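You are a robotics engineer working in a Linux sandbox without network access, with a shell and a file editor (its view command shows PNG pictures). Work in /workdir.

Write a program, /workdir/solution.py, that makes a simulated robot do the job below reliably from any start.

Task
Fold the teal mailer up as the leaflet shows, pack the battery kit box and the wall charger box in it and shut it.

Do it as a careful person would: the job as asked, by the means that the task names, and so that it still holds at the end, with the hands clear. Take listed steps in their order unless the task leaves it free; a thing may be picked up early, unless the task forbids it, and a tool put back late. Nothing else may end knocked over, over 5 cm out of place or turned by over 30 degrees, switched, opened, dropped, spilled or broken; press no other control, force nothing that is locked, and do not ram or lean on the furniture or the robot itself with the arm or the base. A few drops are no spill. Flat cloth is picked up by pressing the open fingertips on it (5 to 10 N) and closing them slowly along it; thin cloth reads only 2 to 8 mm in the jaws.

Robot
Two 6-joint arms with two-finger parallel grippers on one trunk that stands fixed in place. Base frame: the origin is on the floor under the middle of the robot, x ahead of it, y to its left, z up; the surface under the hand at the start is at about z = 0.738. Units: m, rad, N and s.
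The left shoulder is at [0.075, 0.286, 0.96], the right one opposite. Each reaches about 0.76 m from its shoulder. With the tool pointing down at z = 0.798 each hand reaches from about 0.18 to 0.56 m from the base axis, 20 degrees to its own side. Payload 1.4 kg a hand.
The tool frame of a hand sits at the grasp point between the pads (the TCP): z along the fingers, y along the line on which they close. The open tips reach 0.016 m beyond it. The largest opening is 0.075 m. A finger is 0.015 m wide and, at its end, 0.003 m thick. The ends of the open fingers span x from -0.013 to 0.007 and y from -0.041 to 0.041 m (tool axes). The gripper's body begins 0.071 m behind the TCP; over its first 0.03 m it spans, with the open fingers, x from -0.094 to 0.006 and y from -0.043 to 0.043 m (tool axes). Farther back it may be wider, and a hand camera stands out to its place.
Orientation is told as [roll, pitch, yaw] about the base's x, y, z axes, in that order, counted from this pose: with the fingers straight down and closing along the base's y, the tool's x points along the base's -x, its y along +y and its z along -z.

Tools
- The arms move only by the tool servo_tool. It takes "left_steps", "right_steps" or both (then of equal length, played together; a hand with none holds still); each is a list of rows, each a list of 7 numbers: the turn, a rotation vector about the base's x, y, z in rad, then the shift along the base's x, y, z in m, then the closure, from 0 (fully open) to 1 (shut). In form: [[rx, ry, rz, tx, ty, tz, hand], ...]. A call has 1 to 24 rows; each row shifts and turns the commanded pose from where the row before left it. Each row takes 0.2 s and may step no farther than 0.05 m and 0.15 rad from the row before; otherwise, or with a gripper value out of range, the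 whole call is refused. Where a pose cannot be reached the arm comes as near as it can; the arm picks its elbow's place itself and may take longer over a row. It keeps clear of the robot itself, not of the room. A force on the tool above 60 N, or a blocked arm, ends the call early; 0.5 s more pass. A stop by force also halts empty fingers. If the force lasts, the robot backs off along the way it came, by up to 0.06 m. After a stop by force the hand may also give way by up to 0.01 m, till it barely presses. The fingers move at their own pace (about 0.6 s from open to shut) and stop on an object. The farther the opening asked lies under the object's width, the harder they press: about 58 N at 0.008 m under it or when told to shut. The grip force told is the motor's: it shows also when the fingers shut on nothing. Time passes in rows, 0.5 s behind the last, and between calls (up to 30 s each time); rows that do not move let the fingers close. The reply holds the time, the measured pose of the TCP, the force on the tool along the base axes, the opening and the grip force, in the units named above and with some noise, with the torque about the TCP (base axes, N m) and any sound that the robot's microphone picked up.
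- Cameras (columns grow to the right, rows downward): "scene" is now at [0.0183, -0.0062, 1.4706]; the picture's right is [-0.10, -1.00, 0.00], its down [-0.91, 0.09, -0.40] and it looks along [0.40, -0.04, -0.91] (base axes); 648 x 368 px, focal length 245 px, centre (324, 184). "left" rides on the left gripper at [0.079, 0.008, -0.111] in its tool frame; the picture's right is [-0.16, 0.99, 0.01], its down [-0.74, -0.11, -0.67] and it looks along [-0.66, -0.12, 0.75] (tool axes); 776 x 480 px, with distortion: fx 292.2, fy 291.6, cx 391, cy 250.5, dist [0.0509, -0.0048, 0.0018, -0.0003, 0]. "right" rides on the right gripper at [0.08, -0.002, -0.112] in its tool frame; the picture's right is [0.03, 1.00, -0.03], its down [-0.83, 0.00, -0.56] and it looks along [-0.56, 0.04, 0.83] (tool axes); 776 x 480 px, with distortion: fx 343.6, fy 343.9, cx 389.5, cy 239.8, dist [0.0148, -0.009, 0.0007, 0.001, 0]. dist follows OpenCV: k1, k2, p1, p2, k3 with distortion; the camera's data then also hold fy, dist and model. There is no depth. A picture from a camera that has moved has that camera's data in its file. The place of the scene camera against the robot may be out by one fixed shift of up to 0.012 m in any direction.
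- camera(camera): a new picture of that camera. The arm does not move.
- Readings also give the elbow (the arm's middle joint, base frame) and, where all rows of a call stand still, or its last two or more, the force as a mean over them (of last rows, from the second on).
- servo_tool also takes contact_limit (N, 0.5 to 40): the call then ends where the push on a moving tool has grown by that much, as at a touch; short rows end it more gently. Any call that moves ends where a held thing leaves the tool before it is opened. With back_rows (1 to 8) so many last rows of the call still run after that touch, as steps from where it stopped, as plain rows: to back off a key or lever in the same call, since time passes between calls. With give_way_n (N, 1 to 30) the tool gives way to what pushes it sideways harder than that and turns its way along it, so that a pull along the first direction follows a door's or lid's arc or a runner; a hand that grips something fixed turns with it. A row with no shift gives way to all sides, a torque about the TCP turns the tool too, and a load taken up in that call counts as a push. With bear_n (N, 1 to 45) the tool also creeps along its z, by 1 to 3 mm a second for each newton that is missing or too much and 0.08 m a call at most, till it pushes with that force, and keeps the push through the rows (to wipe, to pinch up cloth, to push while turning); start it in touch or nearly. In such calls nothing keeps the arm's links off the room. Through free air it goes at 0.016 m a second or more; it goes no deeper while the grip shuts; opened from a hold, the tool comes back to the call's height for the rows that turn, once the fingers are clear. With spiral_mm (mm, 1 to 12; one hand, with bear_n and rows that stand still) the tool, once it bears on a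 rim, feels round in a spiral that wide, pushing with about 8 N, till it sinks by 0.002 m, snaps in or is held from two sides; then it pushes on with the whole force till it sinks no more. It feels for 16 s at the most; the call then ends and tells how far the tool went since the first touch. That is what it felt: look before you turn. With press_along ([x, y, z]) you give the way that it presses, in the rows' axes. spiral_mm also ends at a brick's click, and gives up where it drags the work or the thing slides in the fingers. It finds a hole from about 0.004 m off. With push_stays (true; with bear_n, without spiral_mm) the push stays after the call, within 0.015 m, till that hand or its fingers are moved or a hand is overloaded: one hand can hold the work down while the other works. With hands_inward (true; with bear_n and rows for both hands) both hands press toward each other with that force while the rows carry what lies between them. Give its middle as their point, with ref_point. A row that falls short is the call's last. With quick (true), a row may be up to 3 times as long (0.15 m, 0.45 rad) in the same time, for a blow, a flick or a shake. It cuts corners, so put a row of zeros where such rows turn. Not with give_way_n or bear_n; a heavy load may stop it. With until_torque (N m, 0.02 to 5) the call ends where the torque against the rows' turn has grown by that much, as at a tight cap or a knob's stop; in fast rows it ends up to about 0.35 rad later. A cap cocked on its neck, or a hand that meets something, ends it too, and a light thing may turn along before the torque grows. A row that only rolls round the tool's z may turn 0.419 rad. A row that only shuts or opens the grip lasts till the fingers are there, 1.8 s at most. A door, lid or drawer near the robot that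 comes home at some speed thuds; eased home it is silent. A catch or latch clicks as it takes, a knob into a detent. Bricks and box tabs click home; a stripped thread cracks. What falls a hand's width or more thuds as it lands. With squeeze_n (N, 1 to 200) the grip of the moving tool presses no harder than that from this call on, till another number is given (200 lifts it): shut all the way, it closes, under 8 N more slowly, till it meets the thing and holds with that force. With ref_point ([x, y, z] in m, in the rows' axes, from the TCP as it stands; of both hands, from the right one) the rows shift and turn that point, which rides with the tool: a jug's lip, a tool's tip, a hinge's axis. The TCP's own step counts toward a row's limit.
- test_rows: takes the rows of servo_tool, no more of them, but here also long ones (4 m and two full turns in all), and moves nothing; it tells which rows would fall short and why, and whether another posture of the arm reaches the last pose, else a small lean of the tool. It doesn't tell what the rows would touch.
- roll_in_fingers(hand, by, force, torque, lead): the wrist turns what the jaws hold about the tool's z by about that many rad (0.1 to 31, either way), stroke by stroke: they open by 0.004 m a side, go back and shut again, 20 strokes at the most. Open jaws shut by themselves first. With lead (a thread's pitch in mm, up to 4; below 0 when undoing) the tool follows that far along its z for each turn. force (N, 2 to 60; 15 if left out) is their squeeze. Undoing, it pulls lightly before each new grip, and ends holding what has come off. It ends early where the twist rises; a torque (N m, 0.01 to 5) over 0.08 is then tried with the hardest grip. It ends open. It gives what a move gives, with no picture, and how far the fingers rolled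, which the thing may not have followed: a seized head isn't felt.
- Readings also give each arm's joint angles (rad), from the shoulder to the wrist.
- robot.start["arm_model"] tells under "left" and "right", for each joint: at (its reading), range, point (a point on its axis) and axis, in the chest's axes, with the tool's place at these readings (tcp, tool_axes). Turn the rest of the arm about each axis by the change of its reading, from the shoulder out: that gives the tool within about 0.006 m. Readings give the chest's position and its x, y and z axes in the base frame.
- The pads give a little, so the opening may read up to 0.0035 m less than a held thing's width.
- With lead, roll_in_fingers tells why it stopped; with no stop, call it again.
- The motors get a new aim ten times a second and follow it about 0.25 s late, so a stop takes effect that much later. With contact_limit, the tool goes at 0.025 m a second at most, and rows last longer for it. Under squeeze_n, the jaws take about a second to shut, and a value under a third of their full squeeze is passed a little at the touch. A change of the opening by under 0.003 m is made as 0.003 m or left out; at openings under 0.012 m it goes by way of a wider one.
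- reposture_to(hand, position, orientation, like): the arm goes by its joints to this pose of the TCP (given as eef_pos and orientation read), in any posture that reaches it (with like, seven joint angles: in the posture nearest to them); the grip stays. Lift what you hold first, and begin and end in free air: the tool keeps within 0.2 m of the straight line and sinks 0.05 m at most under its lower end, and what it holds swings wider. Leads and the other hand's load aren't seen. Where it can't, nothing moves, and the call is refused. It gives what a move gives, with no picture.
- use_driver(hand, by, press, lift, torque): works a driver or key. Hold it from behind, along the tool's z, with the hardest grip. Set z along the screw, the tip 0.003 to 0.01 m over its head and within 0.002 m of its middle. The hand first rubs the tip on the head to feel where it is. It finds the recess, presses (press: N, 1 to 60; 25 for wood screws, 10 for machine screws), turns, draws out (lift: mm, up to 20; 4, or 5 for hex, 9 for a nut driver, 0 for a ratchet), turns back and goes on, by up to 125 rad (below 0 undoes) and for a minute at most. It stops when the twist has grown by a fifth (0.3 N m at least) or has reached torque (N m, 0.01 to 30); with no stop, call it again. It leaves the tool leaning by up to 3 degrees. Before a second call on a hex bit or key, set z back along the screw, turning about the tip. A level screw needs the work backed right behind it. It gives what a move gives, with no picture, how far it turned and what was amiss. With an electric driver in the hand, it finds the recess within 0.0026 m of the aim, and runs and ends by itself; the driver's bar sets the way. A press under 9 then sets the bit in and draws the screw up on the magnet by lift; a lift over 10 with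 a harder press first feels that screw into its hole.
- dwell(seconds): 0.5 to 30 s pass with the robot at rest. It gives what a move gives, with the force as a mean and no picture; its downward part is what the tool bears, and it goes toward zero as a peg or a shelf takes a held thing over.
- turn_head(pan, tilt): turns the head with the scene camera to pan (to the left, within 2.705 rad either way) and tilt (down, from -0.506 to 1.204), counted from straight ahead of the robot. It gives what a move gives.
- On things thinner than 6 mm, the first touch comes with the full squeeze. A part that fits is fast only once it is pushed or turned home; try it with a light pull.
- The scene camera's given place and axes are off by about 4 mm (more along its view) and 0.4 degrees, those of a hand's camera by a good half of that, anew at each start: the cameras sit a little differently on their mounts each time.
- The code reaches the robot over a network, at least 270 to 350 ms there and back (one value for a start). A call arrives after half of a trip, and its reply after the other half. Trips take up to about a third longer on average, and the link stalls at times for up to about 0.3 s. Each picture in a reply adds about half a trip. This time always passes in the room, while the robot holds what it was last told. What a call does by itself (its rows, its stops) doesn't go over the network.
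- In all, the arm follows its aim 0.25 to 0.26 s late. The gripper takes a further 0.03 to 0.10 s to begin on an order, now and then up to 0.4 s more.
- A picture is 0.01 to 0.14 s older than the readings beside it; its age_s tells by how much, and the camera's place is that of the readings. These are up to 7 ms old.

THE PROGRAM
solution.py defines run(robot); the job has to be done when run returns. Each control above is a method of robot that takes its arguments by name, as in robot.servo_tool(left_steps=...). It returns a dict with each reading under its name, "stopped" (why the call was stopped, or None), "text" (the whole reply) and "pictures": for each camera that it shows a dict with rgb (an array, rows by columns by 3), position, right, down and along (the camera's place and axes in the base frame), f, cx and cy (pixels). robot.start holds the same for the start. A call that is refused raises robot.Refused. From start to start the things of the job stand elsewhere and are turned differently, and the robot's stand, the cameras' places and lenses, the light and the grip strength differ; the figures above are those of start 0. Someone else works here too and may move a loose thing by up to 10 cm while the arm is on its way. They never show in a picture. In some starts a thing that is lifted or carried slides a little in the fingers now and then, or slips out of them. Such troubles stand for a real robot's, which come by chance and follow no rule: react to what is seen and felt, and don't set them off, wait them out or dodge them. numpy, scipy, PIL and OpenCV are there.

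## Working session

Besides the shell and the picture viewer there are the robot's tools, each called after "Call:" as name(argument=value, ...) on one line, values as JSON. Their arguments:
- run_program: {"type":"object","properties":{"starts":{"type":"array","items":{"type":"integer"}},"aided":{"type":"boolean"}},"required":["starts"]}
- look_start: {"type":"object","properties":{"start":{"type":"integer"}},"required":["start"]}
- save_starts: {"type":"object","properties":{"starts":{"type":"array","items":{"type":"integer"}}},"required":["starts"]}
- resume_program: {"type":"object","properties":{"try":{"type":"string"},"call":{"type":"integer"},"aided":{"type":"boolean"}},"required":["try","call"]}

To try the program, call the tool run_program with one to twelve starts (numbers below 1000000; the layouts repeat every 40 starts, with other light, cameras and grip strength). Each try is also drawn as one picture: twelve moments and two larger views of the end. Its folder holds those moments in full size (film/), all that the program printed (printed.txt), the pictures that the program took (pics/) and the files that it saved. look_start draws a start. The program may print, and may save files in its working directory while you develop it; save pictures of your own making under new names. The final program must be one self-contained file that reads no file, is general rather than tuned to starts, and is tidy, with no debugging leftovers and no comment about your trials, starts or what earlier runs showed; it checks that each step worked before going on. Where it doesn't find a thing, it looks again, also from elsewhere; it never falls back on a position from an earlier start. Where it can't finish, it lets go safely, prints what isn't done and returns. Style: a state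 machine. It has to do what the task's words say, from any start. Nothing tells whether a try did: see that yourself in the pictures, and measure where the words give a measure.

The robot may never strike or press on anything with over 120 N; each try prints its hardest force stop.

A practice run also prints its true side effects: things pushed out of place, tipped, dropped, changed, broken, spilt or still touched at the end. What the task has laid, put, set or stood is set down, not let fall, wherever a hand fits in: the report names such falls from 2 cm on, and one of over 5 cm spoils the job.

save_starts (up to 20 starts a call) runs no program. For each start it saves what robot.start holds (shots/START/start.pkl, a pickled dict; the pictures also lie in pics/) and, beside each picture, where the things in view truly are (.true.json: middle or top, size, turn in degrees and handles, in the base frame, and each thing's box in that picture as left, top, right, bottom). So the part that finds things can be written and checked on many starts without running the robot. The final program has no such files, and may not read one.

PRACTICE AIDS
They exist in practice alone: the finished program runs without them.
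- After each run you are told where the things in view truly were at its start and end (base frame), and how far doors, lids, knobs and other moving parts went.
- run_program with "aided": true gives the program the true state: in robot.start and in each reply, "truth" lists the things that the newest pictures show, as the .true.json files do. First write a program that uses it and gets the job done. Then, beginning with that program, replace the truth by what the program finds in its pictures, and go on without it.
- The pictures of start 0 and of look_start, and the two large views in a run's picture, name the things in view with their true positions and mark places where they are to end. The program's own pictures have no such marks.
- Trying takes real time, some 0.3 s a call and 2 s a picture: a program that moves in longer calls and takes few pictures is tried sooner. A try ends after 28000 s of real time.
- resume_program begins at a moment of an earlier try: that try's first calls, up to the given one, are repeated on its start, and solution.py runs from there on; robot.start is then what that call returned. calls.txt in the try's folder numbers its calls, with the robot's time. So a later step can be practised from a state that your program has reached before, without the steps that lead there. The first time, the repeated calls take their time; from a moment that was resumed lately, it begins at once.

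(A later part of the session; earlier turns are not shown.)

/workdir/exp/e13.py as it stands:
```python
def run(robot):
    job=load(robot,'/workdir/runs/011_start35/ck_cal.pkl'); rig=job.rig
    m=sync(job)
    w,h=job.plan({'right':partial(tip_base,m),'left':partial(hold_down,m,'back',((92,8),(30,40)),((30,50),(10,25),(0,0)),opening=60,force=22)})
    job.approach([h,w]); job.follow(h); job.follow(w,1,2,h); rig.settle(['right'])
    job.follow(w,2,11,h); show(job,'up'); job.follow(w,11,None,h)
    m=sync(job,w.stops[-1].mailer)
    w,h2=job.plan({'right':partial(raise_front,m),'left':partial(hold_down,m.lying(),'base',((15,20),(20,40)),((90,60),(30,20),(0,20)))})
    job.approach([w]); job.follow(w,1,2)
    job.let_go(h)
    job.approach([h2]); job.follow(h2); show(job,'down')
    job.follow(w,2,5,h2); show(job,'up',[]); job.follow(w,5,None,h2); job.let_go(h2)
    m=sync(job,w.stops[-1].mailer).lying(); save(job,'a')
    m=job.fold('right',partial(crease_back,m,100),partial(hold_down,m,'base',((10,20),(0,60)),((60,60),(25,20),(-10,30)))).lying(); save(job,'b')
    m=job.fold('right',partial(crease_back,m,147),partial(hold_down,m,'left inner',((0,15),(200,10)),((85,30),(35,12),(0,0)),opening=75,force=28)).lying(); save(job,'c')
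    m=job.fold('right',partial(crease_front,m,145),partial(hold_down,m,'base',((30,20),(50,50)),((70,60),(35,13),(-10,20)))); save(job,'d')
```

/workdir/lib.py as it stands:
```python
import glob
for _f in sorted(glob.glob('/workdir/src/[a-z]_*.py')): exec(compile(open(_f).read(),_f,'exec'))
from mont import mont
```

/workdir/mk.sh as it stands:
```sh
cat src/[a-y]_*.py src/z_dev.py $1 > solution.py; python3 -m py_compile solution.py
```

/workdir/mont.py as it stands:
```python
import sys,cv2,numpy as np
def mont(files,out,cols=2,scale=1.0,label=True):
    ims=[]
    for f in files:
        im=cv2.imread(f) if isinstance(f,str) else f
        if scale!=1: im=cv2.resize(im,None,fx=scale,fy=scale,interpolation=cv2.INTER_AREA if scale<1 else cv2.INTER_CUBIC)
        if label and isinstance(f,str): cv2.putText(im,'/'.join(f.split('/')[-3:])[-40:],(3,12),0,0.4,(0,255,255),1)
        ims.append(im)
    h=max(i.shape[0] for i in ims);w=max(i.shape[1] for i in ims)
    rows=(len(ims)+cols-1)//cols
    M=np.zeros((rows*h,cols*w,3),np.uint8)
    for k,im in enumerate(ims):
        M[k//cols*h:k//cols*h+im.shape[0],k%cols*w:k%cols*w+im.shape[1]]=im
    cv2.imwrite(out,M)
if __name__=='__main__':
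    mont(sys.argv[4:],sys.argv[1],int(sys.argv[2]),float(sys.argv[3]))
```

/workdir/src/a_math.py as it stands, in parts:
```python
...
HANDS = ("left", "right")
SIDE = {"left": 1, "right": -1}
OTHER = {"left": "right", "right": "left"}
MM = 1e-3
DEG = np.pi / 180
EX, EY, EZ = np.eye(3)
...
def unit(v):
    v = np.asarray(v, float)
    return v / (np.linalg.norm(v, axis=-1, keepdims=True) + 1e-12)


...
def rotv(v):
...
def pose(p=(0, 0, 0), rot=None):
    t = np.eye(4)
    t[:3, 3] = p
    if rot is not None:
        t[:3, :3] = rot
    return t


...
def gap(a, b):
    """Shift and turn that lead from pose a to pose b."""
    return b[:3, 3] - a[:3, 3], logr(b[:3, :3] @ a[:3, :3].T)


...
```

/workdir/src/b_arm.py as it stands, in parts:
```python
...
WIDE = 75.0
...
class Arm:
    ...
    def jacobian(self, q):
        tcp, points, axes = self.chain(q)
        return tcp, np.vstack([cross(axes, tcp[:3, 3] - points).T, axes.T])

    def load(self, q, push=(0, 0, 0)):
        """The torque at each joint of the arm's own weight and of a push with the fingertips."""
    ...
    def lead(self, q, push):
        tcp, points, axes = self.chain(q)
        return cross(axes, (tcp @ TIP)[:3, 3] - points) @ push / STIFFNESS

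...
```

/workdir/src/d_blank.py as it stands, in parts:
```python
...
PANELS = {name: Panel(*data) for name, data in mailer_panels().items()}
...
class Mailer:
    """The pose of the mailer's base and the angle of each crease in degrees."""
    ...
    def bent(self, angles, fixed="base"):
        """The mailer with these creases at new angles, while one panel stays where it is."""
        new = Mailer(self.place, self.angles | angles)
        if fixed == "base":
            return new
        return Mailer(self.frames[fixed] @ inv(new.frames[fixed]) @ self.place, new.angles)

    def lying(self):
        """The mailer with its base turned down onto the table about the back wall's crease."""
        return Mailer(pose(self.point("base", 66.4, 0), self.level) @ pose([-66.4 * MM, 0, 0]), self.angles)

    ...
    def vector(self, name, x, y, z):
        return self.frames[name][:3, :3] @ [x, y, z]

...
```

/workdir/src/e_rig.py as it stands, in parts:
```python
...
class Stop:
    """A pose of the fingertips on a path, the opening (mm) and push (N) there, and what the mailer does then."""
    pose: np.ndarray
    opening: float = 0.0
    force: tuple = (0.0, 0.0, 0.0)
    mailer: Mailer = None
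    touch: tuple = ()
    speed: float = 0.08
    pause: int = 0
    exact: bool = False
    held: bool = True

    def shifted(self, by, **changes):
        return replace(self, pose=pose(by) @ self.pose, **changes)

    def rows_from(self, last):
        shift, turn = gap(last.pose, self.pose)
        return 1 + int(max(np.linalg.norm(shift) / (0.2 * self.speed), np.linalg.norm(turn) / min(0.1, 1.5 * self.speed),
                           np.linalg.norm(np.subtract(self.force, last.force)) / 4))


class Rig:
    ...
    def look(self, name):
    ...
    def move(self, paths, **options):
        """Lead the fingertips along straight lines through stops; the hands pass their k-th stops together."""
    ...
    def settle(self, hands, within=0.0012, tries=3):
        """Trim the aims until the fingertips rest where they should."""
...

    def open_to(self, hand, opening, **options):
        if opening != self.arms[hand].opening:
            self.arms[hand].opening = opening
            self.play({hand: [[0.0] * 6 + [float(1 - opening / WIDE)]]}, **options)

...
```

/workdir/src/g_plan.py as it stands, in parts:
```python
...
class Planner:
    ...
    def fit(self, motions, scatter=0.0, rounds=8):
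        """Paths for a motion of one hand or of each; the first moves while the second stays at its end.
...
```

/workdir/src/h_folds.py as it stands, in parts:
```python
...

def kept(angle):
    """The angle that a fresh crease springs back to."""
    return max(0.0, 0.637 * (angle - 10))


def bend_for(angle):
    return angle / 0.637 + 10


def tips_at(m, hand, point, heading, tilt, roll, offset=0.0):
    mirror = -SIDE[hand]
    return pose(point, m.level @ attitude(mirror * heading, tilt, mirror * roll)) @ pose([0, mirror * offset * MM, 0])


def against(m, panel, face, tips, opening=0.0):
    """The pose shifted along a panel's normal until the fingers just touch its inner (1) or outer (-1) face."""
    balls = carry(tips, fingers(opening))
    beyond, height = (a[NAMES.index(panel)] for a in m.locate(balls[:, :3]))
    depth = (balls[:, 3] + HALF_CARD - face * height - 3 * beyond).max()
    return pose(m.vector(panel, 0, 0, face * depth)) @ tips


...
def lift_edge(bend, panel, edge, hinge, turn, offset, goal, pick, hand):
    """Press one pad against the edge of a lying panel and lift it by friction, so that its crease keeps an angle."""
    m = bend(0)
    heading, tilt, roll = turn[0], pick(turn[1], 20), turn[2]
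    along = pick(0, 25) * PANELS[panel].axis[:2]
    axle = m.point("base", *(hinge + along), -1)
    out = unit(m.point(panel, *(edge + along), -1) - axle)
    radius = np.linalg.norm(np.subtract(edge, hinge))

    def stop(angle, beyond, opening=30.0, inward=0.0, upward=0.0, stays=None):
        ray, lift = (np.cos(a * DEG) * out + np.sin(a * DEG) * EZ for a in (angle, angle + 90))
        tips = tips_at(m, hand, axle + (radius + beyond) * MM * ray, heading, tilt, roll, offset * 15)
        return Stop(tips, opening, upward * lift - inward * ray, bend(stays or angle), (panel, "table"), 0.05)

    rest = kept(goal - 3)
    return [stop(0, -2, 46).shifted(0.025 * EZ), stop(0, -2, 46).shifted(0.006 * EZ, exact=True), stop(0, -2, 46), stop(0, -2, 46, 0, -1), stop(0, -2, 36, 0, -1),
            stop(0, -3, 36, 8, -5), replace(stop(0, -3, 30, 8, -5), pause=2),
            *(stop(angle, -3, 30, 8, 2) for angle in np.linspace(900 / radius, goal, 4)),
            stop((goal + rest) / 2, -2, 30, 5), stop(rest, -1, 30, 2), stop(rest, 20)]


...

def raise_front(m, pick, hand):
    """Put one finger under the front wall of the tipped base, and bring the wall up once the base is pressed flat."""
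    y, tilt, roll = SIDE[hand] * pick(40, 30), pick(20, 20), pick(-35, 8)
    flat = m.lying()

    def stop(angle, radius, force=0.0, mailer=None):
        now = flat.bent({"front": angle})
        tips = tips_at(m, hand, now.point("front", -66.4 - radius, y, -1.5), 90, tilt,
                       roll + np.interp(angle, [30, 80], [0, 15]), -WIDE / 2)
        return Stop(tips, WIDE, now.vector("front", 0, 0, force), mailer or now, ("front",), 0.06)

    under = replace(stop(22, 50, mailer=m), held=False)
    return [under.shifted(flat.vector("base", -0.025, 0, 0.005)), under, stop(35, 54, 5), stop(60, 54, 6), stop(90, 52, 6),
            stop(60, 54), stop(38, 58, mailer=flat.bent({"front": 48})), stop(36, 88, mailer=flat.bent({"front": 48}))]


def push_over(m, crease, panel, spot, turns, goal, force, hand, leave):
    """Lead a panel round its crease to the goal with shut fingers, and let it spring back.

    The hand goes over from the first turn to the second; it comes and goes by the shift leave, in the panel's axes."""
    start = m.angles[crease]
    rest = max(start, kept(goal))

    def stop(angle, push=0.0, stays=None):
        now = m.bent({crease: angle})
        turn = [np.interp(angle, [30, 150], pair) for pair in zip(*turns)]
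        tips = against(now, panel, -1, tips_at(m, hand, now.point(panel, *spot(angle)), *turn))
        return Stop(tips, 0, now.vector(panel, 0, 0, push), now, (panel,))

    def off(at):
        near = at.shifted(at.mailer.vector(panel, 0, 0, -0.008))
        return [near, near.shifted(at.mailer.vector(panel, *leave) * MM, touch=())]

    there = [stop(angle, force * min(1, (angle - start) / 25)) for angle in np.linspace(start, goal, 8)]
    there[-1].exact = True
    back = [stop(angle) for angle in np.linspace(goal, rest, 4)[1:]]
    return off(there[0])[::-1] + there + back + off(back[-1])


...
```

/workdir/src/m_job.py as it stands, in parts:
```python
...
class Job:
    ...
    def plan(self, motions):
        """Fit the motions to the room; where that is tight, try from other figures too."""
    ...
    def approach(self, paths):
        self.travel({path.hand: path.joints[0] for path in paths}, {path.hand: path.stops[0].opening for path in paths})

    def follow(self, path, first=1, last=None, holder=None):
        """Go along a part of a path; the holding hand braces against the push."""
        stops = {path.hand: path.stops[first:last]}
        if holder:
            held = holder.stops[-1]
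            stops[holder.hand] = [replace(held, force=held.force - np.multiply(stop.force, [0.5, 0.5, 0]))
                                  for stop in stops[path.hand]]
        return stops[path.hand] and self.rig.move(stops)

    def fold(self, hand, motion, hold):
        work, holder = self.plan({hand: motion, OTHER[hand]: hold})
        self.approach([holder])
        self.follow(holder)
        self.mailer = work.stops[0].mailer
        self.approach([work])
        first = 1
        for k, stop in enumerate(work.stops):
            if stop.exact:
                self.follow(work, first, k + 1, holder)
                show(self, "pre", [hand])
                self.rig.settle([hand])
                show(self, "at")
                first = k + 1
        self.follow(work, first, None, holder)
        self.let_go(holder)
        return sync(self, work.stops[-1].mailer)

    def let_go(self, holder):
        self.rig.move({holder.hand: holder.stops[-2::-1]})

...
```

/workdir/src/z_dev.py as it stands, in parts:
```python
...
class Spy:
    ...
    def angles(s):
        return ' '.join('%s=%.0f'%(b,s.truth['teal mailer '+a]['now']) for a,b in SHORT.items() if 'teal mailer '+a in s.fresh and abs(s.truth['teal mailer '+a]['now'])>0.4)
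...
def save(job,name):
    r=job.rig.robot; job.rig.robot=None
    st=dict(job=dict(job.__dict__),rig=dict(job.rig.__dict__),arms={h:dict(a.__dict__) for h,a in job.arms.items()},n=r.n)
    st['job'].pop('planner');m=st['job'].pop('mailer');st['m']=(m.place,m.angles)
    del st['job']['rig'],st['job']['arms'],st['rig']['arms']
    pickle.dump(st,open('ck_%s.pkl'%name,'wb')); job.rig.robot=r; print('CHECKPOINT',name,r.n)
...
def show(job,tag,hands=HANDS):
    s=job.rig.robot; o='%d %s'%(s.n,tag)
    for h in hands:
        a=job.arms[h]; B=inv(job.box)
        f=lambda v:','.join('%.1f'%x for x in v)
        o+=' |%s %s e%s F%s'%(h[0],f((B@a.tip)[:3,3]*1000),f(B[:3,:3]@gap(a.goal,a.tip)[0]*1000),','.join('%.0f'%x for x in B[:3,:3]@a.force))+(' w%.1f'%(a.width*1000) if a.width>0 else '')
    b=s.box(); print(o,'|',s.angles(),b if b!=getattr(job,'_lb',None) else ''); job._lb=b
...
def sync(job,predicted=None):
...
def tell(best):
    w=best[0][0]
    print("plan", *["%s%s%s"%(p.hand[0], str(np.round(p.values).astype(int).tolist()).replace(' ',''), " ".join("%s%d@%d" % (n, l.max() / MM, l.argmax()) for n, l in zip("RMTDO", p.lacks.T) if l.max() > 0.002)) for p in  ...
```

Call:
resume_program(try="runs/011_start35", call=34, aided=true)

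```text
start 35: the program crashed; ended at 146 s after 26 calls; force stops 0; side effects: the hand isn't clear of post box; picture: runs/035_start35/film.png
truly, at the start (base frame, m): teal mailer middle [0.415, 0.032, 0.749], turned -93.0 degrees; battery kit box middle [0.621, -0.221, 0.756], turned -160.0 degrees; teal mailer inside top [0.419, 0.032, 0.75], turned -93.0 degrees; wall charger box middle [0.401, -0.259, 0.761], turned 163.0 degrees; teal mailer right inner wall middle [0.403, -0.186, 0.749], turned to 0.0 degrees (shut 90.0, open 0.0); teal mailer right wall top middle [0.405, -0.148, 0.749], turned to 0.0 degrees (shut 90.0, open 0.0); teal mailer right front ear middle [0.308, -0.097, 0.749], turned to -0.0 degrees (shut 90.0, open 0.0); teal mailer right outer wall middle [0.407, -0.111, 0.749], turned to 0.0 degrees (shut 90.0, open 0.0); yellow cloth middle [0.463, 0.563, 0.766], its own corners [[0.547, 0.576, 0.753], [0.496, 0.514, 0.75], [0.377, 0.542, 0.748], [0.424, 0.676, 0.75]], 29% lying open; teal mailer left inner wall middle [0.428, 0.25, 0.749], turned to 0.0 degrees (shut 90.0, open 0.0); camera module middle [0.485, -0.385, 0.765], turned -106.0 degrees; teal mailer left wall top middle [0.426, 0.213, 0.749], turned to 0.0 degrees (shut 90.0, open 0.0); teal mailer left front ear middle [0.324, 0.173, 0.749], turned to -0.0 degrees (shut 90.0, open 0.0); teal mailer right back ear middle [0.507, -0.108, 0.749], turned to 0.0 degrees (shut 90.0, open 0.0); camera module middle [0.472, -0.432, 0.765], turned -106.0 degrees; teal mailer left outer wall middle [0.424, 0.175, 0.749], turned to 0.0 degrees (shut 90.0, open 0.0)
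truly, at the end (base frame, m): teal mailer middle [0.416, 0.031, 0.753], turned -93.0 degrees; battery kit box middle [0.621, -0.221, 0.756], turned -160.0 degrees; teal mailer inside top [0.42, 0.031, 0.754], turned -93.0 degrees; wall charger box middle [0.401, -0.259, 0.761], turned 163.0 degrees; teal mailer front wall middle [0.316, 0.036, 0.759], turned to 0.1 degrees (shut 90.0, open 0.0); teal mailer back wall middle [0.517, 0.027, 0.749], turned to 3.8 degrees (shut 90.0, open 0.0); teal mailer right front ear middle [0.31, -0.099, 0.759], turned to 0.0 degrees (shut 90.0, open 0.0); teal mailer left outer wall middle [0.423, 0.174, 0.753], turned to 0.2 degrees (shut 90.0, open 0.0); teal mailer right outer wall middle [0.41, -0.111, 0.753], turned to 0.1 degrees (shut 90.0, open 0.0); teal mailer left front ear middle [0.323, 0.171, 0.759], turned to -0.0 degrees (shut 90.0, open 0.0); teal mailer left back ear middle [0.522, 0.162, 0.749], turned to 0.2 degrees (shut 90.0, open 0.0); teal mailer right back ear middle [0.509, -0.108, 0.749], turned to 0.0 degrees (shut 90.0, open 0.0); teal mailer left wall top middle [0.425, 0.212, 0.753], turned to -0.1 degrees (shut 90.0, open 0.0); teal mailer right wall top middle [0.408, -0.149, 0.753], turned to 0.0 degrees (shut 90.0, open 0.0); teal mailer lid middle [0.616, 0.022, 0.749], turned to -0.4 degrees (shut 90.0, open 0.0); teal mailer left inner wall middle [0.427, 0.249, 0.753], turned to -0.0 degrees (shut 90.0, open 0.0)
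truly, parts that move: teal mailer right inner wall turns from 90 (shut) to 0 (open) degrees: 0 at the start, 0 to 0 on the way, 0 at the end; teal mailer right wall top turns from 90 (shut) to 0 (open) degrees: 0 at the start, 0 to 0 on the way, 0 at the end; teal mailer right front ear turns from 90 (shut) to 0 (open) degrees: -0 at the start, -0 to -0 on the way, 0 at the end; teal mailer right outer wall turns from 90 (shut) to 0 (open) degrees: 0 at the start, 0 to 1.5 on the way, 0.1 at the end; teal mailer left inner wall turns from 90 (shut) to 0 (open) degrees: 0 at the start, 0 to 0 on the way, -0 at the end; teal mailer left wall top turns from 90 (shut) to 0 (open) degrees: 0 at the start, -0.1 to 0 on the way, -0.1 at the end; teal mailer left front ear turns from 90 (shut) to 0 (open) degrees: -0 at the start, -0 to -0 on the way, -0 at the end; teal mailer right back ear turns from 90 (shut) to 0 (open) degrees: 0 at the start, 0 to 0 on the way, 0 at the end
sync [411.  28. 747.] hd -2.9 tilt 0.0 
plan r[10,-1] l[100,58,59,26,0] B2@10 c4.5
45 up |l 96.8,59.8,2.9 e-2.9,2.1,-0.9 F3,-0,25 w60.2 |r -11.0,-44.2,151.8 e35.7,1.8,-2.1 F-3,-3,-1 w29.7 | B=2 [0.416, 0.031, 0.751] -93.0 t2
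sync [412.  27. 747.] hd -2.6 tilt 0.0 B=2
plan r[45,25,-35] l[15,29,94,35,0] B0@4 c0.5
54 down |l 13.6,30.7,4.6 e-1.9,2.0,-0.1 F-1,2,22 |r -83.6,-45.4,39.8 e-0.8,-0.3,0.7 F-2,-2,1 w74.9 | B=4 [0.416, 0.031, 0.749] -93.0 t0
55 up | B=4 
sync [412.  27. 751.] hd -2.5 tilt 3.5 B=4
CHECKPOINT a 58
plan r[201,193,139,110,-18,-4,57,10,16,33]M8@12 T25@0 l[9,-1,58,27,-20] B0@9 c30.4
   [60] left hand out of reach, approached as far as the arm can: row 3 (row 3: the arm would meet the other arm; short by 0.008 m and 0.0 rad)
['left hand out of reach, approached as far as the arm can: row 3 (row 3: the arm would meet the other arm; short by 0.008 m and 0.0 rad)'] None
Traceback (most recent call last):
  File "solution.py", line 1204, in run
    m=job.fold('right',partial(crease_back,m,100),partial(hold_down,m,'base',((10,20),(0,60)),((60,60),(25,20),(-10,30)))).lying(); save(job,'b')
      ~~~~~~~~^^^^^^^^^^^^^^^^^^^^^^^^^^^^^^^^^^^^^^^^^^^^^^^^^^^^^^^^^^^^^^^^^^^^^^^^^^^^^^^^^^^^^^^^^^^^^^^^^^^^^^^^^^^^
  File "solution.py", line 1037, in fold
    self.follow(holder)
    ~~~~~~~~~~~^^^^^^^^
  File "solution.py", line 1032, in follow
    return stops[path.hand] and self.rig.move(stops)
                                ~~~~~~~~~~~~~^^^^^^^
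  File "solution.py", line 648, in move
    return self.play(rows, **options)
           ~~~~~~~~~^^^^^^^^^^^^^^^^^
  File "solution.py", line 626, in play
    raise Trouble("a move was cut short")
<run_path>.Trouble: a move was cut short
```

```bash
cd /workdir && python3 - <<'E'
s=open('src/m_job.py').read()
s=s.replace("""        self.approach([holder])
        self.follow(holder)
        self.mailer = work.stops[0].mailer
        self.approach([work])
        first = 1
        for k, stop in enumerate(work.stops):
            if stop.exact:
                self.follow(work, first, k + 1, holder)
                show(self, "pre", [hand])
                self.rig.settle([hand])
                show(self, "at")
                first = k + 1
        self.follow(work, first, None, holder)
""","""        self.approach([holder, work])
        self.follow(holder)
        self.follow(work, holder=holder)
""")
a=s.index("    def follow("); b=s.index("    def fold(")
s=s[:a]+'''    def follow(self, path, first=1, last=None, holder=None):
        """Go along a part of a path; the holding hand braces against the push."""
        stops = path.stops[first:last]
        cuts = [0] + [k + 1 for k, stop in enumerate(stops[:-1]) if stop.exact or stop.tell] + [len(stops)]
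        for a, b in zip(cuts, cuts[1:]):
            moves = {path.hand: stops[a:b]}
            if holder:
                held = holder.stops[-1]
                moves[holder.hand] = [replace(held, force=held.force - np.multiply(stop.force, [0.5, 0.5, 0]))
                                      for stop in stops[a:b]]
            self.rig.move(moves)
            if stops[b - 1].exact:
                if np.any(stops[b - 1].force): show(self, "pre", [])
                self.rig.settle([path.hand])
            if stops[b - 1].tell: show(self, "at", [path.hand])

'''+s[b:]
open('src/m_job.py','w').write(s)
s=open('src/e_rig.py').read()
s=s.replace("    exact: bool = False\n","    exact: bool = False\n    tell: bool = False\n")
open('src/e_rig.py','w').write(s)
s=open('src/h_folds.py').read()
s=s.replace("there[-1].exact = True","there[-1].exact = there[-1].tell = True").replace("-1, 50,","-1, 32,")
s=s.replace("stop(0, -3, 36, 8, -5), replace(stop(0, -3, 30, 8, -5)","stop(0, -3, 36, 9, -5), replace(stop(0, -3, 30, 9, -5)").replace("stop(angle, -3, 30, 8, 2)","stop(angle, -3, 30, 10, 2)")
a=s.index("def raise_front"); b=s.index("def push_over")
s=s[:a]+'''def raise_front(m, pick, hand):
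    """With one finger under the front edge, tip the base well up; once it is pressed flat, bring the wall up."""
    y, tilt, roll = SIDE[hand] * pick(45, 30), pick(22, 20), pick(-38, 6)
    flat = m.lying().bent({"back": max(m.angles["back"], 17)})

    def stop(now, x, force=0.0, lean=0.0, **changes):
        point = now.point("front", x, y, -1.5)
        point[2] = max(point[2] - 0.012 * (not lean), flat.place[2, 3] + 0.003)
        tips = tips_at(m, hand, point, 90, tilt, roll + lean, -WIDE / 2)
        return replace(Stop(tips, WIDE, now.vector("front", 0, 0, force), now, ("front", "table"), 0.06), **changes)

    def tipped(angle, x, force=0.0, **changes):
        return stop(m.bent({"back": angle}, "back"), x, force, held=False, **changes)

    def raised(angle, x, force=0.0, **changes):
        return stop(flat.bent({"front": angle}), x, force, np.interp(angle, [30, 80], [1, 18]), **changes)

    start, sprung = m.angles["back"], flat.bent({"front": 50})
    return [tipped(start, -152).shifted(0.03 * EZ), tipped(start, -147, exact=True), tipped(start, -130),
            tipped(max(start, 12), -122, 2), tipped(30, -118, 3), tipped(54, -116, 3, tell=True), tipped(35, -116),
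            tipped(16, -114),
            raised(35, -120, 5), raised(60, -120, 5), raised(90, -118, 4, tell=True),
            raised(60, -120), raised(38, -124, mailer=sprung), raised(36, -154, mailer=sprung)]


'''+s[b:]
open('src/h_folds.py','w').write(s)
s=open('exp/e13.py').read()
a=s.index("    job.approach([h,w])"); b=s.index("    m=sync(job,w.stops[-1].mailer).lying()")
s=s[:a]+'''    job.approach([h,w]); job.follow(h); w.stops[10].tell=True; job.follow(w,holder=h)
    m=sync(job,w.stops[-1].mailer)
    w,h2=job.plan({'right':partial(raise_front,m),'left':partial(hold_down,m.lying(),'base',((15,20),(30,40)),((90,60),(35,13),(0,20)))})
    job.approach([w]); job.follow(w,1,8)
    job.let_go(h)
    job.approach([h2]); job.follow(h2); show(job,'down',[])
    job.follow(w,8,None,h2); job.let_go(h2)
'''+s[b:]
s=s.replace("((30,50),(10,25),(0,0))","((45,50),(15,25),(0,0))").replace("(92,8),(30,40)","(95,8),(45,40)")
open('exp/e13.py','w').write(s)
E
sh mk.sh exp/e13.py && time python3 dry.py
```

```text
plan r[16,-8] l[99,34,49,19,0] B0@10 c1.0
plan r[44,26,-41] l[15,29,88,35,1] B-1@10 c0.6
plan r[190,189,134,126,12,17,63,1,-1,63] l[6,-7,53,26,-24] B0@0 c2.7
plan r[204,191,136,129,7,11,62,6,7,53] l[0,200,87,35,0] B0@8 c1.2
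plan r[44,92,41,-31,-6] l[28,44,65,33,-11] B9@8 c11.5
dry time 122 calls 88
real	0m16.055s
user	0m16.149s
sys	0m0.060s
```

Call:
resume_program(try="runs/011_start35", call=34, aided=true)

```text
start 35: the program ran to its end; ended at 237 s after 59 calls; force stops 0; side effects: none; picture: runs/036_start35/film.png
truly, at the start (base frame, m): teal mailer middle [0.415, 0.032, 0.749], turned -93.0 degrees; battery kit box middle [0.621, -0.221, 0.756], turned -160.0 degrees; teal mailer inside top [0.419, 0.032, 0.75], turned -93.0 degrees; wall charger box middle [0.401, -0.259, 0.761], turned 163.0 degrees; teal mailer right inner wall middle [0.403, -0.186, 0.749], turned to 0.0 degrees (shut 90.0, open 0.0); teal mailer right wall top middle [0.405, -0.148, 0.749], turned to 0.0 degrees (shut 90.0, open 0.0); teal mailer right front ear middle [0.308, -0.097, 0.749], turned to -0.0 degrees (shut 90.0, open 0.0); teal mailer right outer wall middle [0.407, -0.111, 0.749], turned to 0.0 degrees (shut 90.0, open 0.0); yellow cloth middle [0.463, 0.563, 0.766], its own corners [[0.547, 0.576, 0.753], [0.496, 0.514, 0.75], [0.377, 0.542, 0.748], [0.424, 0.676, 0.75]], 29% lying open; teal mailer left inner wall middle [0.428, 0.25, 0.749], turned to 0.0 degrees (shut 90.0, open 0.0); camera module middle [0.485, -0.385, 0.765], turned -106.0 degrees; teal mailer left wall top middle [0.426, 0.213, 0.749], turned to 0.0 degrees (shut 90.0, open 0.0); teal mailer left front ear middle [0.324, 0.173, 0.749], turned to -0.0 degrees (shut 90.0, open 0.0); teal mailer right back ear middle [0.507, -0.108, 0.749], turned to 0.0 degrees (shut 90.0, open 0.0); camera module middle [0.472, -0.432, 0.765], turned -106.0 degrees; teal mailer left outer wall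 middle [0.424, 0.175, 0.749], turned to 0.0 degrees (shut 90.0, open 0.0)
truly, at the end (base frame, m): teal mailer middle [0.426, 0.026, 0.749], turned -87.0 degrees; battery kit box middle [0.62, -0.218, 0.756], turned -160.0 degrees; teal mailer inside top [0.43, 0.026, 0.75], turned -87.0 degrees; teal mailer left back ear middle [0.496, 0.165, 0.781], turned to -1.0 degrees (shut 90.0, open 0.0); teal mailer left outer wall middle [0.42, 0.169, 0.749], turned to 0.0 degrees (shut 90.0, open 0.0); teal mailer front wall middle [0.351, 0.023, 0.782], turned to 74.8 degrees (shut 90.0, open 0.0); teal mailer back wall middle [0.502, 0.03, 0.782], turned to 74.2 degrees (shut 90.0, open 0.0); teal mailer right front ear middle [0.357, -0.112, 0.781], turned to -1.2 degrees (shut 90.0, open 0.0); teal mailer left wall top middle [0.418, 0.207, 0.749], turned to -0.4 degrees (shut 90.0, open 0.0); teal mailer left lid wing middle [0.522, 0.154, 0.879], turned to 0.1 degrees (shut 90.0, open 0.0); teal mailer left front ear middle [0.344, 0.158, 0.781], turned to -1.2 degrees (shut 90.0, open 0.0); teal mailer lid middle [0.528, 0.031, 0.878], turned to 1.0 degrees (shut 90.0, open 0.0); teal mailer left inner wall middle [0.416, 0.244, 0.749], turned to 0.4 degrees (shut 90.0, open 0.0); teal mailer right outer wall middle [0.433, -0.117, 0.749], turned to 0.0 degrees (shut 90.0, open 0.0); teal mailer tuck flap middle [0.552, 0.032, 0.971], turned to 0.0 degrees (shut 90.0, open 0.0); teal mailer right lid wing middle [0.53, -0.092, 0.88], turned to 9.5 degrees (shut 90.0, open 0.0)
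truly, parts that move: teal mailer right inner wall turns from 90 (shut) to 0 (open) degrees: 0 at the start, 0 to 0 on the way, -0 at the end; teal mailer right wall top turns from 90 (shut) to 0 (open) degrees: 0 at the start, 0 to 0 on the way, 0 at the end; teal mailer right front ear turns from 90 (shut) to 0 (open) degrees: -0 at the start, -8.1 to -0 on the way, -1.2 at the end; teal mailer right outer wall turns from 90 (shut) to 0 (open) degrees: 0 at the start, 0 to 2.9 on the way, 0 at the end; teal mailer left inner wall turns from 90 (shut) to 0 (open) degrees: 0 at the start, 0 to 0.4 on the way, 0.4 at the end; teal mailer left wall top turns from 90 (shut) to 0 (open) degrees: 0 at the start, -0.4 to 0.1 on the way, -0.4 at the end; teal mailer left front ear turns from 90 (shut) to 0 (open) degrees: -0 at the start, -8.1 to -0 on the way, -1.2 at the end; teal mailer right back ear turns from 90 (shut) to 0 (open) degrees: 0 at the start, -7.2 to 0.1 on the way, -1 at the end
sync [411.  28. 747.] hd -2.9 tilt 0.0 
plan r[16,-8] l[99,34,49,19,0] B0@10 c1.0
43 at |r -88.6,-56.4,103.8 e-1.1,-3.6,-3.2 F-11,-0,2 w30.4 | F=9 B=28 lO=4 rO=3 [0.424, 0.031, 0.78] -93.0 t28
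sync [413.  27. 755.] hd -2.7 tilt 7.0 F=1 B=7 lO=2 rO=2
plan r[44,26,-40] l[15,29,88,35,1] B-1@10 c0.5
50 at |r -2.5,-39.5,173.7 e8.6,4.8,14.4 F-2,-0,-2 w74.9 | F=5 B=56 lBE=-1 lO=3 rO=2 [0.447, 0.03, 0.805] -93.0 t56
55 down | F=28 B=18 lO=0 rO=1 [0.421, 0.029, 0.749] -91.0 t0
56 at |r -23.3,-46.6,71.0 e8.4,-2.3,5.6 F-5,-3,1 w74.9 | F=93 B=18 lO=0 rO=1 
sync [421.  25. 768.] hd -0.5 tilt 18.5 F=46 B=19 lO=0 rO=1
CHECKPOINT a 59
plan r[203,191,135,131,3,19,61,11,5,57] l[8,-1,59,27,-19] B0@9 c1.3
64 pre | F=44 B=96 lid=6 rO=0 rW=17 [0.42, 0.029, 0.749] -91.0 t0
67 at |r 63.2,-128.7,126.3 e0.7,0.6,1.3 F-0,0,1 | F=44 B=94 lid=6 rO=0 rW=13 
sync [416.  25. 747.] hd -0.6 tilt 0.0 F=44 B=44 lid=1 rO=0 rW=7
CHECKPOINT b 70
plan r[202,191,132,126,-10,26,56,16,2,62]M2@2 l[0,200,86,36,0] B0@8 c3.0
76 pre | lid=11 lBE=-4 rBE=-3 rW=22 
79 at |r -39.5,-127.5,66.0 e-1.9,-0.8,-1.6 F5,-2,-0 | lid=10 lBE=-7 rBE=-7 rW=23 
sync [416.  25. 747.] hd -0.6 tilt 0.0 lid=1 lBE=-1 rBE=-1 rW=10
CHECKPOINT c 82
plan r[43,97,42,-21,-6] l[31,77,70,40,-8]M2@1 B8@7 c10.7
87 pre | F=138 B=74 lFE=-4 lBE=-1 rFE=-4 rBE=-1 [0.426, 0.026, 0.749] -88.0 t0
90 at |r -54.0,-52.5,14.6 e-21.2,-8.9,-15.0 F-4,1,0 | F=114 B=74 lFE=-1 lBE=-1 rFE=-1 rBE=-1 
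sync [422.  22. 747.] hd 2.8 tilt 0.0 F=75 B=74 lid=1 lFE=-1 lBE=-1 rFE=-1
CHECKPOINT d 93
```

```bash
cd /workdir && python3 - <<'E'
s=open('src/e_rig.py').read()
s=s.replace("    def open_to(",'''    def press_on(self, hand, within=0.001, tries=4):
        """Push harder until the fingertips have got as far as they should against what resists them."""
        arm = self.arms[hand]
        way = unit(arm.push)
        for _ in range(tries):
            short = gap(arm.tip, arm.goal)[0] @ way
            if short < within:
                return
            stiffness = 1 / (arm.jacobian(arm.goal_q)[1][:3] @ arm.lead(arm.goal_q, way) @ way)
            self.move({hand: [Stop(arm.goal, arm.opening, arm.push + min(3.0, 0.3 + stiffness * short) * way)]})

    def open_to(''')
open('src/e_rig.py','w').write(s)
s=open('src/m_job.py').read()
s=s.replace('''            if stops[b - 1].exact:
                if np.any(stops[b - 1].force): show(self, "pre", [])
''','''            if stops[b - 1].exact and np.any(stops[b - 1].force):
                self.rig.press_on(path.hand)
            elif stops[b - 1].exact:
''')
open('src/m_job.py','w').write(s)
s=open('src/h_folds.py').read()
a=s.index("def push_over")
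s=s[:a]+'''def push_over(m, crease, panel, knots, goal, moment, hand, leave, flex=()):
    """Lead a panel round a crease to the goal with shut fingers, and let it spring back.

    Each knot gives an angle, the spot on the panel and the hand's turn there. The hand comes and goes by the
    shift leave, in the panel's axes. Other creases flex meanwhile by the angles given."""
    start = m.angles[crease]
    rest = max(start, kept(goal))
    angles, *columns = np.array(knots, float).T

    def stop(angle, load=0.0):
        now = m.bent({crease: angle} | {name: m.angles[name] + by * load for name, by in flex})
        x, y, *turn = (np.interp(angle, angles, column) for column in columns)
        y *= SIDE[hand]
        tips = against(now, panel, -1, tips_at(m, hand, now.point(panel, x, y), *turn))
        lever = (np.r_[x, y, 0] * MM - PANELS[crease].crease) @ PANELS[crease].out
        return Stop(tips, 0, now.vector(panel, 0, 0, load * moment / lever), now, (panel, *dict(flex)))

    def off(at):
        near = at.shifted(at.mailer.vector(panel, 0, 0, -0.008))
        return [near, near.shifted(at.mailer.vector(panel, leave[0], SIDE[hand] * leave[1], 0) * MM, touch=())]

    there = [stop(angle, min(0.6 + angle / 375, (angle - start) / 30))
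             for angle in (*np.linspace(start, goal - 8, 6), goal)]
    there[-1].exact = there[-1].tell = True
    back = [stop(angle) for angle in np.linspace(goal, rest - 5, 4)[1:]]
    return off(there[0])[::-1] + there + back + off(back[-1])


def crease_front(m, goal, pick, hand):
    y, heading, tilt = pick(-10, 50), pick(90, 30), pick(25, 20)
    knots = (45, -120, y, heading, tilt, pick(-25, 20)), (150, -117, y, heading, tilt, pick(-15, 20))
    return push_over(m, "front", "front", knots, goal, 0.42, hand, (-35, 0))


def crease_back(m, goal, pick, hand):
    knots = ((20, pick(203, 20), pick(134, 5), pick(3, 30), pick(17, 25), pick(61, 12)),
             (80, pick(188, 10), pick(116, 20), pick(0, 40), pick(15, 25), pick(62, 20)),
             (150, pick(182, 10), pick(108, 10), pick(10, 40), pick(5, 25), pick(45, 25)))
    return push_over(m, "back", hand + " wing", knots, goal, 0.45, hand, (0, 55), (("lid", 9), (hand + " wing", 7)))


def crease_front_ear(m, goal, pick, hand):
    knots = ((0, pick(-100, 10), 148, pick(50, 50), pick(25, 20), pick(0, 25)),
             (140, pick(-96, 10), 148, pick(-5, 30), pick(5, 15), pick(5, 20)))
    return push_over(m, hand + " front ear", hand + " front ear", knots, goal, 0.13, hand, (-50, 0))


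def crease_back_ear(m, goal, pick, hand):
    knots = ((0, pick(100, 12), 149, pick(10, 50), pick(10, 30), pick(42, 25)),
             (75, pick(100, 12), 148, pick(30, 60), pick(30, 30), pick(20, 35)),
             (150, pick(100, 12), 148, pick(50, 60), pick(35, 25), pick(-10, 35)))
    return push_over(m, hand + " back ear", hand + " back ear", knots, goal, 0.13, hand, (pick(15, 30), 25))
'''
s=s.replace("max(0.0, 0.637 * (angle - 10))","np.interp(angle, *SPRING_BACK)").replace("angle / 0.637 + 10","np.interp(angle, *SPRING_BACK[::-1])").replace("def kept(","SPRING_BACK = (10, 55, 95, 138, 180), (0, 20, 46, 75, 105)\n\n\ndef kept(")
open('src/h_folds.py','w').write(s)
E
cat > tune.py <<'E'
from lib import *
job=load(None,'runs/011_start35/ck_cal.pkl')
def at(x=0.40,y=0.03,hd=0,**a): return Mailer(pose([x,y,0.747],rotv(hd*DEG*EZ)),{k.replace('_',' '):v for k,v in a.items()})
def tune(motions,n=4,sc=0.7):
    t=time.time(); r=[job.planner.fit(motions,sc*(k>0),15) for k in range(n)]
    tell(r[0]); b=min(r,key=lambda f:f[0][0].cost)
    if b is not r[0]: tell(b)
    return b[0]
E
cat > tmp/t.py <<'E'
exec(open('tune.py').read())
m=at(front=87,back=86,right_wing=5)
H=partial(hold_down,m,'left inner',((0,15),(200,10)),((85,30),(35,12),(0,0)),opening=75,force=28)
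for f in (partial(crease_back,m.bent({'back':44}),155),partial(crease_front,m.bent({'front':46}),155),partial(crease_front_ear,m,152),partial(crease_back_ear,m,152),partial(crease_back_ear,m.bent({'right front ear':90}),152)):
    tune({'right':f,'left':H},3)
E
time python3 tmp/t.py
```

```text
plan r[203,133,-1,23,59,188,126,14,21,65,182,108,11,4,45] l[0,201,87,36,0] B0@6 c1.0
plan r[-10,90,25,-25,-15] l[0,200,85,35,0] B-5@0 c0.0
plan r[-99,52,28,1,-95,14,13,10] l[0,200,85,35,0] B-5@0 c1.4
plan r[-98,37,35,3,-92,-17,7,12] l[0,200,85,35,0] B-5@0 c1.3
plan r[100,0,13,44,100,5,46,28,100,48,40,-10,15] l[0,200,85,35,0] B-5@0 c0.9
plan r[100,3,23,39,102,13,49,20,101,51,41,-10,15] l[0,200,85,35,0] B-5@0 c1.1
plan r[99,8,9,44,99,11,42,36,101,32,45,-16,14] l[0,200,85,35,0] B-5@0 c1.0
real	0m25.136s
user	0m25.221s
sys	0m0.044s
```

```bash
cd /workdir && python3 - <<'E'
s=open('src/h_folds.py').read()
s=s.replace("pick(116, 20), pick(0, 40), pick(15, 25), pick(62, 20)","pick(124, 15), pick(10, 40), pick(20, 25), pick(65, 20)").replace("pick(30, 60), pick(30, 30), pick(20, 35)","pick(10, 60), pick(45, 25), pick(28, 35)").replace("pick(50, 60), pick(35, 25), pick(-10, 35)","pick(48, 60), pick(41, 25), pick(-10, 35)").replace("pick(-5, 30), pick(5, 15), pick(5, 20)","pick(-15, 30), pick(7, 15), pick(10, 20)").replace("pick(10, 50), pick(10, 30), pick(42, 25)","pick(3, 50), pick(13, 30), pick(44, 25)")
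open('src/h_folds.py','w').write(s)
E
cat > exp/e14.py <<'E'
def run(robot):
    job=load(robot,'/workdir/runs/036_start35/ck_d.pkl'); rig=job.rig
    m=job.mailer
    H=lambda s:partial(hold_down,job.mailer,s+' inner',((0,15),(200,10)),((85,30),(35,12),(0,0)),opening=75,force=28)
    m=job.fold('right',partial(crease_back,m,154),H('left'))
    m=job.fold('right',partial(crease_front,m,154),H('left')); save(job,'a')
    for h in ('right','left'):
        m=job.fold(h,partial(crease_back_ear,m,150),H(OTHER[h]))
        m=job.fold(h,partial(crease_front_ear,m,150),H(OTHER[h])); save(job,h)
        for c in HANDS: rig.look(c)
E
sh mk.sh exp/e14.py && time python3 dry.py
```

```text
plan r[202,134,1,17,61,188,125,19,20,63,182,108,10,5,45] l[3,200,90,34,0] B0@6 c0.5
plan r[-10,90,25,-25,-15] l[0,200,85,35,0] B-5@0 c0.0
plan r[100,3,13,44,100,8,46,29,100,48,41,-10,15] l[0,200,85,35,0] B-5@0 c0.0
plan r[-100,50,25,0,-96,-15,7,10] l[0,200,85,35,0] B-5@0 c0.8
plan l[94,5,4,61,100,11,45,28,100,48,41,-10,15] r[0,200,85,35,0] B-5@0 c1.1
plan l[-98,56,30,-9,-94,-16,5,9] r[0,200,85,35,0] B-5@0 c0.6
dry time 133 calls 148
real	0m7.964s
user	0m8.021s
sys	0m0.128s
```

Call:
resume_program(try="runs/036_start35", call=93, aided=true)

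```text
start 35: the program ran to its end; ended at 396 s after 51 calls; force stops 0; side effects: none; picture: runs/037_start35/film.png
truly, at the start (base frame, m): teal mailer middle [0.415, 0.032, 0.749], turned -93.0 degrees; battery kit box middle [0.621, -0.221, 0.756], turned -160.0 degrees; teal mailer inside top [0.419, 0.032, 0.75], turned -93.0 degrees; wall charger box middle [0.401, -0.259, 0.761], turned 163.0 degrees; teal mailer right inner wall middle [0.403, -0.186, 0.749], turned to 0.0 degrees (shut 90.0, open 0.0); teal mailer right wall top middle [0.405, -0.148, 0.749], turned to 0.0 degrees (shut 90.0, open 0.0); teal mailer right front ear middle [0.308, -0.097, 0.749], turned to -0.0 degrees (shut 90.0, open 0.0); teal mailer right outer wall middle [0.407, -0.111, 0.749], turned to 0.0 degrees (shut 90.0, open 0.0); yellow cloth middle [0.463, 0.563, 0.766], its own corners [[0.547, 0.576, 0.753], [0.496, 0.514, 0.75], [0.377, 0.542, 0.748], [0.424, 0.676, 0.75]], 29% lying open; teal mailer left inner wall middle [0.428, 0.25, 0.749], turned to 0.0 degrees (shut 90.0, open 0.0); camera module middle [0.485, -0.385, 0.765], turned -106.0 degrees; teal mailer left wall top middle [0.426, 0.213, 0.749], turned to 0.0 degrees (shut 90.0, open 0.0); teal mailer left front ear middle [0.324, 0.173, 0.749], turned to -0.0 degrees (shut 90.0, open 0.0); teal mailer right back ear middle [0.507, -0.108, 0.749], turned to 0.0 degrees (shut 90.0, open 0.0); camera module middle [0.472, -0.432, 0.765], turned -106.0 degrees; teal mailer left outer wall middle [0.424, 0.175, 0.749], turned to 0.0 degrees (shut 90.0, open 0.0)
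truly, at the end (base frame, m): teal mailer middle [0.426, 0.027, 0.749], turned -88.0 degrees; battery kit box middle [0.62, -0.218, 0.756], turned -160.0 degrees; teal mailer inside top [0.43, 0.027, 0.75], turned -88.0 degrees; wall charger box middle [0.401, -0.26, 0.761], turned 164.0 degrees; teal mailer right inner wall middle [0.434, -0.191, 0.749], turned to 0.4 degrees (shut 90.0, open 0.0); teal mailer right wall top middle [0.433, -0.154, 0.749], turned to -0.5 degrees (shut 90.0, open 0.0); teal mailer left front ear middle [0.347, 0.159, 0.781], turned to 3.1 degrees (shut 90.0, open 0.0); teal mailer right outer wall middle [0.431, -0.116, 0.749], turned to 0.0 degrees (shut 90.0, open 0.0); teal mailer right front ear middle [0.356, -0.111, 0.781], turned to 0.9 degrees (shut 90.0, open 0.0); teal mailer right back ear middle [0.498, -0.101, 0.786], turned to 33.4 degrees (shut 90.0, open 0.0); teal mailer left outer wall middle [0.42, 0.17, 0.749], turned to -0.0 degrees (shut 90.0, open 0.0); teal mailer left wall top middle [0.418, 0.207, 0.749], turned to 1.2 degrees (shut 90.0, open 0.0); teal mailer front wall middle [0.35, 0.024, 0.782], turned to 74.8 degrees (shut 90.0, open 0.0); teal mailer left inner wall middle [0.417, 0.245, 0.75], turned to 1.1 degrees (shut 90.0, open 0.0); teal mailer right lid wing middle [0.526, -0.081, 0.879], turned to 55.1 degrees (shut 90.0, open 0.0); teal mailer left back ear middle [0.477, 0.14, 0.792], turned to 78.0 degrees (shut 90.0, open 0.0)
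truly, parts that move: teal mailer right inner wall turns from 90 (shut) to 0 (open) degrees: 0 at the start, 0 to 1 on the way, 0.4 at the end; teal mailer right wall top turns from 90 (shut) to 0 (open) degrees: 0 at the start, -0.5 to 1.2 on the way, -0.5 at the end; teal mailer right front ear turns from 90 (shut) to 0 (open) degrees: -0 at the start, -8.1 to 1.4 on the way, 0.9 at the end; teal mailer right outer wall turns from 90 (shut) to 0 (open) degrees: 0 at the start, -1.6 to 2.9 on the way, 0 at the end; teal mailer left inner wall turns from 90 (shut) to 0 (open) degrees: 0 at the start, 0 to 2.4 on the way, 1.1 at the end; teal mailer left wall top turns from 90 (shut) to 0 (open) degrees: 0 at the start, -0.5 to 7.4 on the way, 1.2 at the end; teal mailer left front ear turns from 90 (shut) to 0 (open) degrees: -0 at the start, -8.1 to 14.8 on the way, 3.1 at the end; teal mailer right back ear turns from 90 (shut) to 0 (open) degrees: 0 at the start, -13 to 33.5 on the way, 33.4 at the end
plan r[202,134,1,17,61,188,125,19,20,63,182,108,10,5,45] l[3,200,90,34,0] B0@6 c0.5
99 at |r -42.3,-111.6,42.2 e-2.0,-3.0,-1.2 F1,-4,7 | lFE=-1 lBE=-13 rFE=-5 rBE=-13 rW=26 [0.426, 0.026, 0.749] -87.0 t0
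sync [422.  22. 747.] hd 2.8 tilt 0.0 lid=13 lFE=-1 lBE=-1 rBE=-1 rW=11
plan r[-10,90,25,-25,-15] l[0,200,85,35,0] B-5@0 c0.0
106 at |r -21.7,-7.2,3.4 e1.0,-17.2,-22.3 F-3,-2,0 | F=58 B=83 lid=13 lFE=-1 lBE=-1 rFE=-1 rBE=-1 
sync [422.  22. 747.] hd 2.8 tilt 0.0 F=58 B=83 lid=13 lFE=-1 lBE=-1 rFE=-1 rW=11
CHECKPOINT a 109
plan r[100,3,32,45,101,20,60,10,99,59,40,-19,15] l[0,200,85,35,0] B-5@0 c1.2
113 at |r 121.2,-102.8,109.3 e76.9,-32.3,73.7 F-1,-16,11 | B=76 lid=16 lFE=-1 lBE=1 lO=2 lT=7 lI=2 lW=21 rBE=33 rO=-2 rT=1 rI=1 rW=101 [0.426, 0.03, 0.783] -87.0 t12
sync [421.  22. 747.] hd 2.4 tilt 0.0 lFE=-1 lW=7 rFE=-1 rBE=34 rT=1 rI=1 rW=56
plan r[-98,62,37,-7,-98,-14,20,2]M2@2 l[0,200,85,35,0] B-5@0 c2.4
120 at |r -72.8,-64.6,39.6 e-13.8,6.5,-2.2 F-2,-1,3 | F=99 lFE=-1 lW=7 rFE=-1 rBE=33 rO=0 rT=1 rW=55 [0.426, 0.027, 0.749] -88.0 t0
sync [421.  22. 747.] hd 2.4 tilt 0.0 lFE=-1 lW=7 rFE=1 rBE=33 rT=1 rI=1 rW=55
CHECKPOINT right 123
plan l[98,8,10,59,99,2,48,25,99,33,39,-21,9] r[0,200,85,35,0] B-5@0 c1.9
131 at |l 55.4,59.0,46.7 e11.9,-11.9,11.2 F-3,3,1 | F=75 B=61 lid=11 lBE=149 lT=-0 lW=59 rFE=1 rBE=33 [0.425, 0.027, 0.749] -88.0 t0
sync [421.  22. 747.] hd 2.4 tilt 0.0 lFE=-1 lBE=78 lT=-0 lW=59 rFE=1 rBE=33 rW=55
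plan l[-100,68,34,-2,-101,-30,19,2]M2@2 r[0,200,85,35,0] B-5@0 c2.3
139 at |l -75.0,67.1,40.2 e-14.9,-3.8,-4.1 F-0,1,1 | F=97 B=63 lFE=3 lBE=78 lT=1 lI=1 rFE=1 rBE=33 rT=-0 rI=0 [0.426, 0.027, 0.749] -88.0 t0
sync [421.  22. 747.] hd 2.4 tilt 0.0 F=75 lFE=3 lBE=78 lT=1 lI=1 rFE=1 rBE=33 rT=-0 rW=55
CHECKPOINT left 142
```

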